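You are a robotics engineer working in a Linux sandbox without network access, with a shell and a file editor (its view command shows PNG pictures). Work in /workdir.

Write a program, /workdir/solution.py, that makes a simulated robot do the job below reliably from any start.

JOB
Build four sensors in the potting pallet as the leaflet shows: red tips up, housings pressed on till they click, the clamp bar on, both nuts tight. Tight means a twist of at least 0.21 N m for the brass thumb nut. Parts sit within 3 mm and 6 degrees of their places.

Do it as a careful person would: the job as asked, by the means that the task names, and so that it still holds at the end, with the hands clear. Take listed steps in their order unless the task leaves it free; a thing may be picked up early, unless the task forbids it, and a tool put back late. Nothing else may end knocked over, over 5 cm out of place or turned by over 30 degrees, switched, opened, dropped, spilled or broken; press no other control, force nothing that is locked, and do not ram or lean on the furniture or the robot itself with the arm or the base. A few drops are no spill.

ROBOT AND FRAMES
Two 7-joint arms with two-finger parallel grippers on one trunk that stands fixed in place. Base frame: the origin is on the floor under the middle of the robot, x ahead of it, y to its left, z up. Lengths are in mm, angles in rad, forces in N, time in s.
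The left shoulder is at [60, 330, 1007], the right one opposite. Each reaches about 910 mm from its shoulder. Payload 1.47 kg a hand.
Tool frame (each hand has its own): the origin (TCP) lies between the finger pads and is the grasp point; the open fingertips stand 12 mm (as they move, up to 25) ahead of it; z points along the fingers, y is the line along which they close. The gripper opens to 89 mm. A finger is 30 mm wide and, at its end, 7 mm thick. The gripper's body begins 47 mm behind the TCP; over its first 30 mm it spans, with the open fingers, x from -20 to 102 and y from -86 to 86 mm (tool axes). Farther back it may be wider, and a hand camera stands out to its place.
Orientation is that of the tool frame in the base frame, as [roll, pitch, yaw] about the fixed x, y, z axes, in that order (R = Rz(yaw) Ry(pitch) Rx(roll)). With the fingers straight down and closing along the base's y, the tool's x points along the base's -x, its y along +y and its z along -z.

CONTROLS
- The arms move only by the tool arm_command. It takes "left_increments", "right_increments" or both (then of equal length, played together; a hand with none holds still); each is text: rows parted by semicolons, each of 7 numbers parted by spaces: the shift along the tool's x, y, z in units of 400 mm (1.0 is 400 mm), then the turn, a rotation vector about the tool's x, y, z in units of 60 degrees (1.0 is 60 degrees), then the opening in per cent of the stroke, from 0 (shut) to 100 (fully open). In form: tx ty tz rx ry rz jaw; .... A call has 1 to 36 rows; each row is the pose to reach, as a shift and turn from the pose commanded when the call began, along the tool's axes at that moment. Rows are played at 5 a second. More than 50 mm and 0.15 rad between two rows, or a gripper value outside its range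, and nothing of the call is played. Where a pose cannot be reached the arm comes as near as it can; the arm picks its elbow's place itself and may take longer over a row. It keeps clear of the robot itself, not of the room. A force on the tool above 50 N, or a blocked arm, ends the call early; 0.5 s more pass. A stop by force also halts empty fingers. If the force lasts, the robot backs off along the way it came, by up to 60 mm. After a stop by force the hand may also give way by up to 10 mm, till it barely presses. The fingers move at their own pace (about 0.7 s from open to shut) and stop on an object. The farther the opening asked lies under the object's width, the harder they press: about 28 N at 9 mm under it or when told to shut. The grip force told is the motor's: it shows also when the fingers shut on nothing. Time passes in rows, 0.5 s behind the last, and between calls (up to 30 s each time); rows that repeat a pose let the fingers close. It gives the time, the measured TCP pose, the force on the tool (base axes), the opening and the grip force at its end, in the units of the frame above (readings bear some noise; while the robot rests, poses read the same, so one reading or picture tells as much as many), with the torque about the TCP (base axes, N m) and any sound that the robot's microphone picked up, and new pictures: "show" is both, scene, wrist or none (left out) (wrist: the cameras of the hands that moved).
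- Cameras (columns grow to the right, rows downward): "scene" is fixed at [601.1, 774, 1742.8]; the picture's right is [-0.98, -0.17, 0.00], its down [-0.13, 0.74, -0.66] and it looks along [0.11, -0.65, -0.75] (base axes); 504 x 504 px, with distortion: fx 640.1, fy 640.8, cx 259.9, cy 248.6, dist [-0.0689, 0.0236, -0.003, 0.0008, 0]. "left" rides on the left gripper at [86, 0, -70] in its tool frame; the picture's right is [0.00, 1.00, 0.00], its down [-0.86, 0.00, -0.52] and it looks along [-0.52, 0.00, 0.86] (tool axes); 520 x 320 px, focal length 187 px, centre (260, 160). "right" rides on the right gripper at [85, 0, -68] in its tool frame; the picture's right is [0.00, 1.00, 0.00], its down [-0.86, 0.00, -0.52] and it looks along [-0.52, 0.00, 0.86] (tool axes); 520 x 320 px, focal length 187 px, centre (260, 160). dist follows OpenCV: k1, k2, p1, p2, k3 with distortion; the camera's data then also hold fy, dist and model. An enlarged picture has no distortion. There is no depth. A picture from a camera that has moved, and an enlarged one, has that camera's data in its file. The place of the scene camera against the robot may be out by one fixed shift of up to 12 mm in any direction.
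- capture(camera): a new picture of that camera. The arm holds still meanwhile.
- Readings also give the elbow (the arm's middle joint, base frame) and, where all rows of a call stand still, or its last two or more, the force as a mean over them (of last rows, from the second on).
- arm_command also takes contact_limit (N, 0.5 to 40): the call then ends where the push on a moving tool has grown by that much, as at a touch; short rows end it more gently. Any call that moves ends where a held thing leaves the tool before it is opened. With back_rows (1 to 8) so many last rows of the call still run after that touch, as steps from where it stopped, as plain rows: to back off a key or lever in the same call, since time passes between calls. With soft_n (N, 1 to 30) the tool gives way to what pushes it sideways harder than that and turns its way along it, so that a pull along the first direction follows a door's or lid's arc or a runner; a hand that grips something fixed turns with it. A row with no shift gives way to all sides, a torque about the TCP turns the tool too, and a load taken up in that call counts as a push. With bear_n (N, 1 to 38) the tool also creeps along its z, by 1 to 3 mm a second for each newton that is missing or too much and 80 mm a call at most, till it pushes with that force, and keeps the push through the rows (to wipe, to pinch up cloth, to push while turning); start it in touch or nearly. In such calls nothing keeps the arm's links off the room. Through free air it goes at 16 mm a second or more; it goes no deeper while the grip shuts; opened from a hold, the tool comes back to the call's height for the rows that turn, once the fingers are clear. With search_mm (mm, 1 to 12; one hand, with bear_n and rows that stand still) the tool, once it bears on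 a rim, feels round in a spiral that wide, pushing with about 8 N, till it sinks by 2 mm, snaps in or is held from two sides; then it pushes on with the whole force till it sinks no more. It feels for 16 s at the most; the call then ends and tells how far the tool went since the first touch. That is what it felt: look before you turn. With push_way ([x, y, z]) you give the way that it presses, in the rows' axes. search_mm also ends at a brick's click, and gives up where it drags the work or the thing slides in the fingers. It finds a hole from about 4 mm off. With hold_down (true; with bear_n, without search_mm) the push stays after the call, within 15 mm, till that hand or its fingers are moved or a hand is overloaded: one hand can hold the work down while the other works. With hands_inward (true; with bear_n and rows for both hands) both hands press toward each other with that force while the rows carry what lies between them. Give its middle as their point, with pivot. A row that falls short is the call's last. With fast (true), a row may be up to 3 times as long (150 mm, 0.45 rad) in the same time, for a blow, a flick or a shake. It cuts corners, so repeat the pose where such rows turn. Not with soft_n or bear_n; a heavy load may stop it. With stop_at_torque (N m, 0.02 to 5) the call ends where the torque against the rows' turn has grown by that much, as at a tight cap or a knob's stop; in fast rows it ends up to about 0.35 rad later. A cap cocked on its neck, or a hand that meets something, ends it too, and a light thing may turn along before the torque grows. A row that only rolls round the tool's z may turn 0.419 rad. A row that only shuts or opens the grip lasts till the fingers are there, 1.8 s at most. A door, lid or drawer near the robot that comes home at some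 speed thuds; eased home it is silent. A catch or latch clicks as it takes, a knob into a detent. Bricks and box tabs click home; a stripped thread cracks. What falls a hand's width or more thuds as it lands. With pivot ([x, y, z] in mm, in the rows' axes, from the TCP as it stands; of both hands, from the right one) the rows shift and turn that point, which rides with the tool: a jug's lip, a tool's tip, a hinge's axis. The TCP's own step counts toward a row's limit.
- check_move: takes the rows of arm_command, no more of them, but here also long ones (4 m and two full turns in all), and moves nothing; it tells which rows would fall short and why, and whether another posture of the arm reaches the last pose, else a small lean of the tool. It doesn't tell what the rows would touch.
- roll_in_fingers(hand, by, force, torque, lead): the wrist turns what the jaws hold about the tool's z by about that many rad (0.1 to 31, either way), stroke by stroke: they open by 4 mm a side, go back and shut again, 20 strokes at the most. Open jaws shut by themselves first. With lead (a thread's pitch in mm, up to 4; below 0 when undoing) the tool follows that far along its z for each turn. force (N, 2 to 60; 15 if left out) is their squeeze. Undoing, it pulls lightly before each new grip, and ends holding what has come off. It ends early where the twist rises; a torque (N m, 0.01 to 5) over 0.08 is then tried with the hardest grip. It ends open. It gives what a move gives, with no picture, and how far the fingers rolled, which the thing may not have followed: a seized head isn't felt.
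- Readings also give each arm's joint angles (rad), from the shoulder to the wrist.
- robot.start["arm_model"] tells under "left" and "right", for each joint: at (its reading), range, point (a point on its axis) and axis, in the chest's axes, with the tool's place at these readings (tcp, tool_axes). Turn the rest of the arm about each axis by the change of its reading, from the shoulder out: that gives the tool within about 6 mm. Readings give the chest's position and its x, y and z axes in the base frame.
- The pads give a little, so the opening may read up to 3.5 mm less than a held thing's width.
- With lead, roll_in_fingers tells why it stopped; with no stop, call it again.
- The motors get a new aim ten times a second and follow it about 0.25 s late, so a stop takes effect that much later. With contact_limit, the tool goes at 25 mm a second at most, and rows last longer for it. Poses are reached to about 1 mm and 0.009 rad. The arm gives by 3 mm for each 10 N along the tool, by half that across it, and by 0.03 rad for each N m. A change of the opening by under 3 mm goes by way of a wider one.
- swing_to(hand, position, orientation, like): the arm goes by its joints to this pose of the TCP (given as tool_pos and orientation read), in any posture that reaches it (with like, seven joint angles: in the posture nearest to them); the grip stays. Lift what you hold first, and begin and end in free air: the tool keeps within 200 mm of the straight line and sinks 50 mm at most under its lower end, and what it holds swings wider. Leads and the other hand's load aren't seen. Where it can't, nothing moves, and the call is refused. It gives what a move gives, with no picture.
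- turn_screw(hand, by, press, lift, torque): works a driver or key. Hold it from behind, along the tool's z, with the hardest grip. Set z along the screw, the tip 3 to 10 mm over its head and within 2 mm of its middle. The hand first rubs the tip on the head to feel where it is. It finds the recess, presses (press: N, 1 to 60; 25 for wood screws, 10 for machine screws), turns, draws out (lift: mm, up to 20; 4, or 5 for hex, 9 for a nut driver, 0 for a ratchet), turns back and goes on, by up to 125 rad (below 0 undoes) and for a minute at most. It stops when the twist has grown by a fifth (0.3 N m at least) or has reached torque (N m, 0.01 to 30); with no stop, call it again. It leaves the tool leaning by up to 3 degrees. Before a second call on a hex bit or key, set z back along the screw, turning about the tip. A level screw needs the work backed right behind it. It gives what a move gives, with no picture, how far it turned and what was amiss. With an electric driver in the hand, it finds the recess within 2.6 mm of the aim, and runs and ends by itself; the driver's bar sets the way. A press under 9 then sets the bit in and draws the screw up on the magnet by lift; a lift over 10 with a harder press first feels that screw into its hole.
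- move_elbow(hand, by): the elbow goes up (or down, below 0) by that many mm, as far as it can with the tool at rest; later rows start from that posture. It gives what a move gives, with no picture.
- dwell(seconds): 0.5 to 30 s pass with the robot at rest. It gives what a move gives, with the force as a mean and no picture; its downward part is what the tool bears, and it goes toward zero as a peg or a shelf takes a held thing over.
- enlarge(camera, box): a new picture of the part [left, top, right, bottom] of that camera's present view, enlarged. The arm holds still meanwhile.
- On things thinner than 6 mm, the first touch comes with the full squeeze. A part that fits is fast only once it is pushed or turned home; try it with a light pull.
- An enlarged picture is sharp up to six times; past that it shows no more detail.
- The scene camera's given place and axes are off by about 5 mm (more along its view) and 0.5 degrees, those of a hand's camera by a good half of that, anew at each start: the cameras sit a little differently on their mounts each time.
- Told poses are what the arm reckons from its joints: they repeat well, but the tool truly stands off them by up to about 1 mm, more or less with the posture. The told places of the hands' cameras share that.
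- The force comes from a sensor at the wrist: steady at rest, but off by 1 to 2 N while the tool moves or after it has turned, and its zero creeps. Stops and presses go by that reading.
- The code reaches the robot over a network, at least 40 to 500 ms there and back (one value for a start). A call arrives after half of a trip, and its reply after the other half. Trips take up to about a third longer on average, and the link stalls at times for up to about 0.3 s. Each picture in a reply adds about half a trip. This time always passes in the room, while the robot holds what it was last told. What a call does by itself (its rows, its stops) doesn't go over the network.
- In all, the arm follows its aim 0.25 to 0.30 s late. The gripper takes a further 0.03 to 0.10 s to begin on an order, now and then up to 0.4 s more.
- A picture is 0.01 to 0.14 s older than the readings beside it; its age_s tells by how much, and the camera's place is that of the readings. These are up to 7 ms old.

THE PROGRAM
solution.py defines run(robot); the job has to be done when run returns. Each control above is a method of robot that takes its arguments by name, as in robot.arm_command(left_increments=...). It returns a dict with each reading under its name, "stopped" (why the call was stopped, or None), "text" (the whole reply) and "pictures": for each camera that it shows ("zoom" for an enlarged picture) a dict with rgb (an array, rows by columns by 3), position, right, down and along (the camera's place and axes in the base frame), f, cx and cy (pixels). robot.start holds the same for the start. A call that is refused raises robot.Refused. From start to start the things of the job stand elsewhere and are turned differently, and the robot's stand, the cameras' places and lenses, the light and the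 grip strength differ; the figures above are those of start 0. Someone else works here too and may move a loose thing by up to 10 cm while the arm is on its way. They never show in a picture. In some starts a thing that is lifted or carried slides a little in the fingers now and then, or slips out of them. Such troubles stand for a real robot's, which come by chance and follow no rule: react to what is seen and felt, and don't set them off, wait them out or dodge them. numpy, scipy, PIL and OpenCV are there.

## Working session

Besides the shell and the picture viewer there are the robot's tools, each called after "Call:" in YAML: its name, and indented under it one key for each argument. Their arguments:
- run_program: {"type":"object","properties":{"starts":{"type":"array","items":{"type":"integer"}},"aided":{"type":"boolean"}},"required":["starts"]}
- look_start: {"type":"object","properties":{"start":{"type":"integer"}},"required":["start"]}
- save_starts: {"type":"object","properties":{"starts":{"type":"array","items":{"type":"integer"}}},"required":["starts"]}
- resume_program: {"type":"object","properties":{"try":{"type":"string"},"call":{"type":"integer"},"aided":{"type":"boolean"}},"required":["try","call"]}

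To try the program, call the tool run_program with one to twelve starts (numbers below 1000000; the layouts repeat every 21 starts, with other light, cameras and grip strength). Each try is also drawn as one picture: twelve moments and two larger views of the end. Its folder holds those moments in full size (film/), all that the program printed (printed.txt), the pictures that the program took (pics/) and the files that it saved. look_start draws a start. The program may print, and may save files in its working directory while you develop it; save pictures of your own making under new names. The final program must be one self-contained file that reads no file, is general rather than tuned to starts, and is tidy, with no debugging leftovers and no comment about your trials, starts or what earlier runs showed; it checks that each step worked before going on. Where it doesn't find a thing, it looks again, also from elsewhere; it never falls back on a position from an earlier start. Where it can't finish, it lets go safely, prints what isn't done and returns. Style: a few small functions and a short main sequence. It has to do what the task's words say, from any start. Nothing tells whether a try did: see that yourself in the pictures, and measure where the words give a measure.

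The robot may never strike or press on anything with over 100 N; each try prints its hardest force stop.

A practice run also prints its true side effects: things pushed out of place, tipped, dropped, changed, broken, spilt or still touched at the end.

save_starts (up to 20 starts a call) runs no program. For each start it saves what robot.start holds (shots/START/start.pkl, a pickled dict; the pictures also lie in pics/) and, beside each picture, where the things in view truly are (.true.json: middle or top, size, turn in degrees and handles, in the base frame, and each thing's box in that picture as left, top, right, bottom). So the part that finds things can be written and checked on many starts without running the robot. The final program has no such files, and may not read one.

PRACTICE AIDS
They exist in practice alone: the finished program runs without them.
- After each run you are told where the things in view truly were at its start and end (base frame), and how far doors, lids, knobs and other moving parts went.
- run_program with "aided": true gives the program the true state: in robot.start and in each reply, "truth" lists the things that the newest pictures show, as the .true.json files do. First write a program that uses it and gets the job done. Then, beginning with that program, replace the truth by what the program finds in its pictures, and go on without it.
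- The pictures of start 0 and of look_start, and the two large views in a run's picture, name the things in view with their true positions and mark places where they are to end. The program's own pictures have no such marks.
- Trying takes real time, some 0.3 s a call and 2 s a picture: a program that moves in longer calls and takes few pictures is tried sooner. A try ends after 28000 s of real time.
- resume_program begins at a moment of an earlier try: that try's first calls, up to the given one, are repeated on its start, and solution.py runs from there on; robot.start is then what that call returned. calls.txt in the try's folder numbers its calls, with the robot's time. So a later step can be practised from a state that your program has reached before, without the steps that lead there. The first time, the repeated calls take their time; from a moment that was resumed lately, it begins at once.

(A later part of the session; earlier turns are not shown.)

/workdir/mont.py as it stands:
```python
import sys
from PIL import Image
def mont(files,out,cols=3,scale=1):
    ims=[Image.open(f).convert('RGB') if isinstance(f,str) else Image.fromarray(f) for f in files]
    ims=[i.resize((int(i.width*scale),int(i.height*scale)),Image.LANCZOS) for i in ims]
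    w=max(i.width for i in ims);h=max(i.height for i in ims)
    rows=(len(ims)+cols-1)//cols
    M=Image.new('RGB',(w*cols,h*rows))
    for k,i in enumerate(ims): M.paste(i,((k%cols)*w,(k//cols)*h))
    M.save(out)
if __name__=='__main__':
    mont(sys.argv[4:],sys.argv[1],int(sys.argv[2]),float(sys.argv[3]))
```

```bash
cd /workdir && cat main.py && cat dev.py && cat dev.sh && cat ov.py && ls runs
```

```text
"""Loads the potting pallet: feet, cores, coils, housings, clamp bar, thumb nuts.

Lengths are in mm in the base frame. The work lies beyond the reach of an upright hand, so the
hands lean 45 degrees outward. The lower corner of the fingers (the "tip") then grips a part, and
the hand's camera looks straight down on it.
"""
from collections import namedtuple

import cv2
import numpy as np
from scipy.optimize import least_squares
from scipy.spatial.transform import Rotation

UP = np.array([0.0, 0.0, 1.0])
rad = np.radians

# The hand, in tool axes.
TIP = np.array([-14.8, 0.0, 24.8])
CAMERA_AT = np.array([86.0, 0.0, -70.0])
CAMERA_AXES = Rotation.from_euler("xyz", [-31.13, 0, 90], degrees=True).as_matrix()
POSTURE = [0.2, 0.6, 0.0, 1.7, 0.0, 0.2, 0.0]
LEAN = rad(45)

# The bench and the pallet; places on the pallet count along it, to the left.
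BENCH = 740.0
DECK = BENCH + 20
CLEAR = BENCH + 135
NESTS = (66.0, 22.0, -22.0, -66.0)
STUDS = (108.0, -108.0)
MARKS = [(along, across) for along in NESTS for across in (28.0, -28.0)]
MARK_SIZE = np.array([24.0, 9.0])

# rings: circles on the top face; face: radius at which that face shows its colour;
# depth: how far the tip reaches below the top; tray: height that the part stands on;
# seat: height of its foot when built in; entry: height of its foot where it begins to go in.
Part = namedtuple("Part", "name width height rings face depth tray seat entry")
FOOT = Part("foot", 26, 20, (5.15, 6.1, 9.7, 10.4), 8.0, 13.0, BENCH + 22, DECK - 6, DECK)
CORE = Part("core", 10, 40, (4.9,), 2.5, 19.0, BENCH + 5, DECK + 1, DECK + 14)
COIL = Part("coil", 19, 22, (5.3, 9.4), 7.7, 17.0, BENCH + 8, DECK + 14, DECK + 41)
HOUSING = Part("housing", 26, 51, (6.5, 7.8), 10.0, 30.0, BENCH + 8, DECK + 8, DECK + 41)
NUT = Part("nut", 28, 12, (3.6, 14.0), 9.0, 10.0, BENCH, DECK + 56, DECK + 69)


class Trouble(Exception):
    """A step could not be done."""


def note(*words):
    pass


def heading(angle):
    return np.array([np.cos(angle), np.sin(angle), 0.0])


def level(point, height):
    return np.array([point[0], point[1], height])


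def leaning(azimuth, lean=LEAN):
    """Tool axes for fingers that lean toward the azimuth and close level, the camera on top."""
    z = heading(azimuth) * np.sin(lean) - UP * np.cos(lean)
    y = heading(azimuth - np.pi / 2)
    return np.column_stack([np.cross(y, z), y, z])


class Frame(namedtuple("Frame", "middle azimuth")):
    """A level, oblong thing; the azimuth points across it, away from the robot."""

    def at(self, along, across=0.0):
        return self.middle + along * heading(self.azimuth + np.pi / 2) + across * heading(self.azimuth)


# ---------------------------------------------------------------- seeing

class View:
    """A picture from a hand's camera, placed by the tool's pose and the camera's mount."""

    def __init__(self, picture, tcp, axes, mount):
        self.picture, self.tcp, self.axes = picture, tcp, axes
        self.centre = np.array([picture["cx"], picture["cy"]])
        self.eye = tcp + axes @ (CAMERA_AT + mount[:3])
        self.turn = axes @ CAMERA_AXES @ Rotation.from_rotvec(mount[3:] / 100).as_matrix()

    def pixel(self, points):
        rays = (points - self.eye) @ self.turn
        return self.centre + self.picture["f"] * rays[..., :2] / rays[..., 2:]

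    def point(self, pixel, height):
        ray = self.turn @ np.append((pixel - self.centre) / self.picture["f"], 1.0)
        return self.eye + ray * (height - self.eye[2]) / ray[2]

    def plan(self, frame, half, step):
        """The level patch round a frame as seen from above, and the place of each of its cells."""
        along, across = (np.arange(-round(h / step), round(h / step) + 1) * step for h in half)
        places = frame.at(along[None, :, None], across[:, None, None])
        pixels = (self.pixel(places) - 0.5).astype(np.float32)
        image = cv2.remap(self.picture["rgb"].astype(np.float32), pixels, None, cv2.INTER_LINEAR,
                          borderValue=(np.nan,) * 3)
        return image, places


def tint(image, colour):
    """How strongly each pixel shows a colour: about 0 for grey, 0.3 and more for the colour."""
    red, green, blue = np.moveaxis(np.nan_to_num(image), -1, 0)
    strength = {"yellow": np.minimum(red - blue, 1.5 * (green - blue)), "blue": blue - red,
                "red": red - np.maximum(green, blue)}[colour]
    return strength / (red + green + blue + 20)


def ring_kernel(radii, step, width):
    reach = int((max(radii) + 2 * width) / step) + 1
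    y, x = np.mgrid[-reach:reach + 1, -reach:reach + 1] * step
    rings = [np.exp(-0.5 * ((np.hypot(x, y) - radius) / width) ** 2) for radius in radii]
    return sum(ring / ring.sum() for ring in rings) / len(rings), np.arctan2(y, x)


def roundness(image, radii, step):
    """For each cell, how much of the circles with these radii round it is edge (0 to 1)."""
    smooth = cv2.GaussianBlur(np.log(image + 20), (0, 0), 1.0)
    gy, gx = (np.nan_to_num(g) for g in np.gradient(smooth, axis=(0, 1)))
    cosine, sine = (gx * gx - gy * gy).mean(-1), (2 * gx * gy).mean(-1)
    slope = np.hypot(cosine, sine) ** 0.5 + 1e-6
    weight = 1 / (slope * (slope + 0.04))
    ring, angle = ring_kernel(radii, step, max(step, 0.2))
    return (cv2.filter2D(cosine * weight, -1, ring * np.cos(2 * angle))
            + cv2.filter2D(sine * weight, -1, ring * np.sin(2 * angle)))


def likeness(view, part, colour, centre, half, step):
    """For each place round a centre, how well the top of this part shows there."""
    margin = round((max(*part.rings, part.face) + 2) / step)
    image, places = view.plan(Frame(centre, 0.0), (half + margin * step,) * 2, step)
    face = ring_kernel([part.face], step, 0.5)[0]
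    if colour == "grey":
        coloured = np.max([tint(image, c) for c in ("yellow", "blue", "red")], axis=0) > 0.16
        share = 1 - cv2.filter2D(coloured.astype(np.float32), -1, ring_kernel([2, part.face], step, 1)[0])
    else:
        share = cv2.filter2D((tint(image, colour) > 0.16).astype(np.float32), -1, face)
    inner = np.s_[margin:-margin, margin:-margin]
    return (roundness(image, part.rings, step) * np.clip(4 * share - 2.4, 0, 1))[inner], places[inner]


def peak(scores, places):
    """The best score and its place, finer than a cell."""
    row, column = np.unravel_index(np.argmax(scores), scores.shape)
    near = np.s_[max(row - 2, 0):row + 3, max(column - 2, 0):column + 3]
    weight = np.clip(scores[near] - 0.85 * scores[row, column], 0, None) + 1e-9
    return scores[row, column], np.tensordot(weight, places[near], 2) / weight.sum()


def find_top(view, part, colour, guess, half, heights):
    """The score and the place of a part's top near a guess, at the best of these heights."""
    _, rough = peak(*likeness(view, part, colour, guess, half, 0.4))
    pixel = view.pixel(rough)
    found = [peak(*likeness(view, part, colour, view.point(pixel, z), 1.5, 0.15)) for z in heights]
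    return max(found, key=lambda item: item[0])


def find_pallet(view):
    """The pallet's rough frame from its eight coloured marks, or None."""
    best, frame = 0.08, None
    for azimuth in rad(np.arange(-45, 46, 2.5)):
        image, places = view.plan(Frame(np.array([720.0, 0.0, DECK]), azimuth), (280, 220), 2.0)
        marked = cv2.blur(np.maximum(tint(image, "yellow"), tint(image, "blue")), (11, 3))
        marked -= np.maximum(np.roll(marked, 5, 0), np.roll(marked, -5, 0))
        votes = np.sort([np.roll(marked, (-int(b / 2), -int(a / 2)), (0, 1)) for a, b in MARKS], axis=0)
        score, place = peak(votes[1:5].mean(0), places)
        if score > best:
            best, frame = score, Frame(place, azimuth)
    return frame


def find_marks(view, pallet):
    """The marks that show whole: {(along, across): (place, colour)}."""
    marks, sizes, step = {}, {}, 0.25
    for mark in MARKS:
        image, places = view.plan(Frame(pallet.at(*mark), pallet.azimuth), (21, 13), step)
        image = cv2.GaussianBlur(np.nan_to_num(image), (0, 0), 1.0)
        middle = tuple(n // 2 for n in image.shape[:2])
        colour = max(("yellow", "blue"), key=lambda c: tint(image, c)[middle])
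        if tint(image, colour)[middle] < 0.12:
            continue
        strength = (image[..., 0] - image[..., 2]) * (1 if colour == "yellow" else -1)
        patch = strength > (strength[middle] + np.median(strength)) / 2
        labels = cv2.connectedComponents(patch.astype(np.uint8))[1]
        cells = np.argwhere(labels == labels[middle])
        size = np.sqrt(12 * np.abs(np.linalg.eigvalsh(np.cov(cells.T * step, bias=True))))[::-1]
        if np.abs(size - MARK_SIZE).max() < 3 and len(cells) * step ** 2 > 0.98 * size.prod():
            marks[mark], sizes[mark] = (places[tuple(cells.T)].mean(0), colour), size
    usual = np.median([*sizes.values(), MARK_SIZE - 0.5], axis=0)
    return {mark: marks[mark] for mark in marks if np.abs(sizes[mark] - usual).max() < 0.7}


def fit_frame(frame, seen):
    """The frame that puts the spots {(along, across): place} best, and the worst miss."""
    def shifted(x):
        return Frame(frame.middle + [x[0], x[1], 0], frame.azimuth + x[2] / 100)

    fit = least_squares(lambda x: np.ravel([(shifted(x).at(*spot) - seen[spot])[:2] for spot in seen]),
                        np.zeros(3), loss="soft_l1", f_scale=0.2)
    return shifted(fit.x), np.abs(fit.fun).max()


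# ---------------------------------------------------------------- moving

class Hand:
    """One arm. Poses are the place of the finger tip and the tool's axes."""

    def __init__(self, robot, name):
        self.robot, self.name = robot, name
        self.side = 1 if name == "left" else -1
        self.shoulder = np.array([60.0, 330.0 * self.side, 1007.0])
        self.lens = {key: robot.start["pictures"][name][key] for key in ("f", "cx", "cy")}
        self.mount = np.zeros(6)
        self.read(robot.start)
        self.aim, self.aim_axes, self.jaw = self.tip, self.axes, 89.0

    def read(self, reply):
        self.reply = reply
        self.tcp = np.array(reply[self.name + "_tool_pos"], float)
        self.axes = Rotation.from_euler("xyz", reply[self.name + "_orientation"]).as_matrix()
        self.tip = self.tcp + self.axes @ TIP
        self.force = np.array(reply[self.name + "_ft_force"], float)
        self.opening = reply[self.name + "_opening"]

    def bearing(self, point):
        return np.arctan2(point[1] - self.shoulder[1], point[0] - self.shoulder[0])

    def rows(self, poses):
        lines = []
        for tip, axes in poses:
            shift = self.aim_axes.T @ (tip - axes @ TIP - self.aim) + TIP
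            turn = Rotation.from_matrix(self.aim_axes.T @ axes).as_rotvec()
            numbers = [*shift / 400, *turn / rad(60), min(self.jaw / 0.89, 100)]
            lines.append(" ".join(f"{n:.6f}" for n in numbers))
        return "; ".join(lines)

    def line(self, tip, axes=None, step=30.0, count=None):
        """Poses from the present aim to a new one."""
        turn = Rotation.from_matrix(self.aim_axes.T @ (self.aim_axes if axes is None else axes)).as_rotvec()
        count = count or int(max(np.linalg.norm(tip - self.aim) / step, np.linalg.norm(turn) / 0.1)) + 1
        return [(self.aim + (tip - self.aim) * k / count,
                 self.aim_axes @ Rotation.from_rotvec(turn * k / count).as_matrix()) for k in range(1, count + 1)]

    def follow(self, poses, reply):
        """Takes up a reply; after a stop, the aim lies as far along the poses as the hand got."""
        self.read(reply)
        if not reply["stopped"]:
            self.aim, self.aim_axes = poses[-1]
            return
        way = poses[-1][0] - self.aim
        self.aim = self.aim + way * ((self.tip - self.aim) @ way) / max(way @ way, 1e-6)
        self.aim_axes = min([axes for _, axes in poses], key=lambda axes: np.abs(axes - self.axes).sum())

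    def play(self, poses, **options):
        """Plays poses; tells whether they ran to their end."""
        for first in range(0, len(poses), 36):
            batch = poses[first:first + 36]
            self.follow(batch, self.robot.arm_command(**{self.name + "_increments": self.rows(batch)}, **options))
            if self.reply["stopped"]:
                return False
        return True

    def move(self, tip, axes=None, step=30.0, **options):
        poses = self.line(tip, axes, step)
        return self.play(poses + poses[-1:], **options)

    def swing(self, tip, axes):
        """Goes through free air by the joints, which also restores the arm's usual posture."""
        self.read(self.robot.swing_to(hand=self.name, position=(tip - axes @ TIP).tolist(), like=POSTURE,
                                      orientation=Rotation.from_matrix(axes).as_euler("xyz").tolist()))
        self.aim, self.aim_axes = tip, axes

    def set_jaw(self, width):
        self.jaw = width
        self.play([(self.aim, self.aim_axes)] * 3)

    def rise(self, height=CLEAR):
        if self.aim[2] < height - 1:
            self.move(level(self.aim, height), step=15)

    def park(self):
        self.rise()
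        self.swing(np.array([560.0, 330.0 * self.side, 970.0]), leaning(0.0, rad(30)))

    def look(self, point, zoom):
        """An enlarged picture round a point."""
        size = np.array([520, 320])
        pixel = View(self.lens, self.tcp, self.axes, self.mount).pixel(point)
        half = size / zoom / 2
        pixel = np.clip(pixel, half, size - half)
        box = [int(round(n)) for n in (*(pixel - half), *(pixel + half))]
        picture = self.robot.enlarge(camera=self.name, box=box)["pictures"]["zoom"]
        return View(picture, self.tcp, self.axes, self.mount)

    def look_from(self, point, azimuth, lean, distance, zoom):
        """Swings so that the camera faces a point from a distance, and looks."""
        axes = leaning(azimuth, lean)
        self.swing(point - axes @ (CAMERA_AXES[:, 2] * distance + CAMERA_AT - TIP), axes)
        self.set_jaw(self.jaw)
        return self.look(point, zoom)


# ---------------------------------------------------------------- the pallet

def search_pallet(hand):
    for x, y, azimuth in ((700, 20, 20), (730, 70, 0), (660, -50, 35)):
        spot = np.array([x, y * hand.side, DECK])
        pallet = find_pallet(hand.look_from(spot, -rad(azimuth) * hand.side, rad(30), 330, 1.7))
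        if pallet:
            return pallet
    raise Trouble("the pallet was not found")


def calibrate(hand):
    """Finds how the camera sits on the hand from views of the pallet's marks; gives the pallet."""
    hand.set_jaw(89)
    for _ in range(3):
        pallet, sightings = search_pallet(hand), []
        for azimuth, lean, distance in ((25, 30, 250), (-15, 45, 240), (60, 45, 240), (25, 60, 260), (20, 25, 320)):
            view = hand.look_from(pallet.middle, -rad(azimuth) * hand.side, rad(lean), distance, distance / 115)
            marks = find_marks(view, find_pallet(view) or pallet)
            if len(marks) >= 4:
                sightings.append((view, {mark: view.pixel(place) for mark, (place, _) in marks.items()}))

        def shifted(x):
            return Frame(pallet.middle + x[6:9], pallet.azimuth + x[9] / 100)

        def misses(x):
            frame, out = shifted(x), [0.5 * x[8:9], 0.02 * x[:3], 0.3 * x[3:6]]
            for seen, pixels in sightings:
                view = View(seen.picture, seen.tcp, seen.axes, x[:6])
                out += [(view.point(pixels[mark], frame.middle[2]) - frame.at(*mark))[:2] for mark in pixels]
            return np.concatenate(out)

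        fit = least_squares(misses, np.zeros(10), loss="soft_l1", f_scale=0.3)
        note("calibrated", hand.name, [len(s[1]) for s in sightings], fit.x, fit.fun.std())
        if len(sightings) >= 4 and fit.fun.std() < 0.4:
            hand.mount = fit.x[:6]
            return Frame(level(shifted(fit.x).middle, DECK), shifted(fit.x).azimuth)
    raise Trouble(f"the {hand.name} camera could not be calibrated")


class Station:
    """The two hands and what is known of the pallet."""

    def __init__(self, robot):
        self.robot = robot
        self.left, self.right = Hand(robot, "left"), Hand(robot, "right")
        self.pallet, self.colours = None, {}

    def track_pallet(self, hand, along, axes):
        """Looks at the pallet from before a place on it, whatever the hand holds."""
        for back, height in ((75, CLEAR), (90, CLEAR + 30), (60, CLEAR + 60), (110, CLEAR + 90)):
            hand.move(level(self.pallet.at(along / 2, -back), height), axes)
            view = hand.look(self.pallet.middle, 2.4 if height == CLEAR else 1.8)
            marks = find_marks(view, self.pallet)
            if len(marks) < 4:
                self.pallet = find_pallet(view) or self.pallet
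                marks = find_marks(view, self.pallet)
            if len(marks) >= 3 and np.ptp([mark[0] for mark in marks]) > 80:
                pallet, miss = fit_frame(self.pallet, {mark: place for mark, (place, _) in marks.items()})
                note("pallet", len(marks), pallet.middle, np.degrees(pallet.azimuth), miss)
                if miss < 1.0:
                    self.pallet = pallet
                    self.colours.update({mark[0]: colour for mark, (_, colour) in marks.items()})
                    return view
        raise Trouble("the pallet's marks could not be seen")

    def axes_at(self, hand, along):
        """How a hand stands at a nest: at the ends it turns its knuckles away from the stud."""
        return leaning(self.pallet.azimuth + rad(12) * (np.sign(along) if abs(along) > 44 else -hand.side))


# ---------------------------------------------------------------- round parts

def survey(hand, centre):
    """Two views of the bench round a place, from its left and its right."""
    hand.rise()
    hand.set_jaw(89)
    views = []
    for shift in (-45, 45):
        eye = centre + [10, shift, 330]
        axes = leaning(hand.bearing(centre), rad(25))
        hand.swing(eye - axes @ (CAMERA_AT - TIP), axes)
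        hand.set_jaw(89)
        views.append(hand.look(centre + [15, 0, 0], 1.9))
    return views


def candidates(views, part, colour, centre, heights):
    """Tops of this part that all views agree on, the best first."""
    found = []
    for height in heights:
        maps = [likeness(view, part, colour, level(centre, height), 190, 0.6) for view in views]
        scores = np.min([cv2.dilate(score, np.ones((3, 3))) for score, _ in maps], axis=0)
        for _ in range(6):
            score, place = peak(scores, maps[0][1])
            found.append((score, place))
            scores[np.linalg.norm(maps[0][1] - place, axis=-1) < 9] = 0
    return sorted(found, key=lambda item: -item[0])


def in_hand(hand, part, colour):
    """Where the top of the held part is, from the tip."""
    top = hand.tip + UP * part.depth
    score, place = find_top(hand.look(top, 5), part, colour, top, 9, top[2] + np.arange(-9, 4.1, 1.0))
    note("in hand", part.name, score, place - top, hand.opening)
    return place - hand.tip


def pick(hand, part, colour, guess, azimuth):
    hand.rise()
    hand.set_jaw(part.width + 22)
    hand.swing(level(guess, CLEAR), leaning(azimuth))
    hand.move(level(guess, CLEAR - 40))
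    score, top = find_top(hand.look(guess, 5), part, colour, guess, 14, [guess[2]])
    note("pick", part.name, colour, score, top, top - guess)
    hand.jaw = part.width + 10
    hand.move(top + UP * 8)
    free = hand.move(top - UP * part.depth, step=4, contact_limit=6)
    hand.set_jaw(0)
    note("gripped", free, hand.opening, hand.tip - top, hand.force)
    hand.move(hand.aim + UP * 24, step=6)
    hand.rise()


def press(hand, newtons):
    zero = hand.force
    for goal in np.arange(8, newtons + 1, 4):
        lack = UP * goal - (hand.force - zero)
        hand.move(hand.aim - lack * [0.35, 0.35, 0.6], step=2)
        note("press", goal, hand.force - zero, hand.tip)
        if "click" in hand.reply["text"]:
            break
    hand.move(hand.tip, step=5)


def insert(station, hand, part, colour, along):
    station.track_pallet(hand, along, station.axes_at(hand, along))
    nest = station.pallet.at(along)
    below = part.height - part.depth
    hand.move(level(nest, CLEAR))
    hand.move(level(nest, part.entry + below + 8), step=15)
    offset = in_hand(hand, part, colour)
    hand.move(level(nest - offset, part.entry + below + 4))
    zero = hand.force
    free = hand.move(level(hand.aim, part.seat + below), step=1.5, contact_limit=8)
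    note("lowered", free, hand.tip + offset - level(nest, part.seat + part.height), hand.force - zero)
    hand.move(hand.aim - UP * 5, step=1.5)
    note("inserted", hand.tip + offset - level(nest, part.seat + part.height), hand.tip[2] - part.seat - below, hand.force - zero)
    if part is HOUSING:
        press(hand, 36)
        note("pressed", hand.tip + offset - level(nest, part.seat + part.height))
    hand.move(level(hand.aim, hand.tip[2]), step=5)
    hand.set_jaw(part.width + 9)
    hand.move(hand.aim + UP * part.depth, step=6)
    hand.rise()


def load(station, hand, parts):
    centre = np.array([680.0, 285.0 * hand.side, DECK])
    views = survey(hand, centre)
    for part in parts:
        used = []
        for along in NESTS[::-hand.side]:
            colour = {FOOT: "grey", CORE: "red"}.get(part) or station.colours[along]
            found = candidates(views, part, colour, centre, [part.tray + part.height])
            note("candidates", part.name, colour, [(round(float(s), 2), p[:2].round().tolist()) for s, p in found])
            guess = next(p for _, p in found if all(np.linalg.norm(p - u) > 10 for u in used))
            used.append(guess)
            pick(hand, part, colour, guess, hand.bearing(guess))
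            insert(station, hand, part, colour, along)
    hand.park()


def run(robot):
    station = Station(robot)
    station.left.park()
    station.right.park()
    for hand, parts in ((station.right, ()), (station.left, ())):
        station.pallet = calibrate(hand)
        hand.park()
    load(station, station.left, (FOOT, CORE))
    load(station, station.right, (COIL, HOUSING))


# ---- development overlay
import pickle as _pk, sys as _sys, traceback as _tb, re as _re
np.set_printoptions(precision=2, suppress=True, linewidth=250, legacy="1.25")
_LOG, _VIEWS, _ST = [], [], {"clock": 0, "calls": 0}
def note(*words):
    _LOG.append(f"[{_ST['calls']} t{_ST['clock']:.0f} v{len(_VIEWS)-1}] " + " ".join(f"{w:.2f}" if isinstance(w, (float, np.floating)) else str(w) for w in words))
_look = Hand.look
def _logged_look(self, point, zoom):
    v = _look(self, point, zoom)
    p = {k: v.picture[k] for k in ("f", "cx", "cy")}
    p["png"] = cv2.imencode(".png", v.picture["rgb"], [cv2.IMWRITE_PNG_COMPRESSION, 1])[1].tobytes()
    _VIEWS.append(dict(pic=p, tcp=v.tcp, axes=v.axes, mount=self.mount.copy(), hand=self.name, point=np.array(point), by=_sys._getframe(1).f_code.co_name, opening=self.opening))
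    return v
Hand.look = _logged_look
class _Spy:
    def __init__(self, robot): self._r = robot; self.start = robot.start; self.Refused = robot.Refused
    def __getattr__(self, name):
        f = getattr(self._r, name)
        def g(**kw):
            r = f(**kw); _ST["calls"] += 1; _ST["clock"] = r.get("clock", _ST["clock"])
            if name != "enlarge":
                for l in r["text"].split("\n"):
                    if not _re.match(r"(clock|chest|(left|right)(_| joints allow))", l) and "changed by as much" not in l and l.strip(): note("  >>", name, l[:330])
            return r
        return g
_run = run
def run(robot):
    try:
        (globals().get("trial") or _run)(_Spy(robot))
    except Exception:
        _LOG.append(_tb.format_exc()); print(_LOG[-1][-400:])
    open("log.txt", "w").write("\n".join(_LOG) + "\n")
    _pk.dump(_VIEWS, open("views.pkl", "wb"))
#!/bin/bash
cd /workdir; cat main.py dev.py $1 > solution.py; python3 -m py_compile solution.py
import pickle,numpy as np,cv2,glob,sys
from mont import mont
import main
from main import *
np.set_printoptions(precision=2,suppress=True,linewidth=200,legacy='1.25')
def views(run):
    out=[]
    for e in pickle.load(open(f'/workdir/runs/{run}/views.pkl','rb')):
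        p=dict(e['pic']);p['rgb']=cv2.imdecode(np.frombuffer(p['png'],np.uint8),1)
        v=View(p,e['tcp'],e['axes'],e['mount']);v.e=e;v.tip=e['tcp']+e['axes']@TIP;out.append(v)
    return out
if __name__=='__main__':
    V=views(sys.argv[1]);mont([V[int(i)].picture['rgb'] for i in sys.argv[4:]],'/tmp/m.png',int(sys.argv[2]),float(sys.argv[3]))
def profile(v,c,rmax=15):
    r=np.arange(1,rmax,0.1);a=np.linspace(0,2*np.pi,120,endpoint=False)
    P=c+np.stack([r[:,None]*np.cos(a),r[:,None]*np.sin(a),0*r[:,None]*a],-1)
    im=cv2.remap(v.picture['rgb'].astype(np.float32),(v.pixel(P)-.5).astype(np.float32),None,cv2.INTER_LINEAR)
    g=np.linalg.norm(np.gradient(np.log(im+20),axis=0),axis=-1);g=(g/(g+0.05)).mean(1)
    return [(round(r[i],1),round(float(g[i]),2)) for i in range(2,len(r)-2) if g[i]==g[i-2:i+3].max() and g[i]>0.3]
002_start0
003_start0
004_start0
004_start1
004_start4
005_start1
006_start1
007_start1
008_start1
009_start1
010_start1
```

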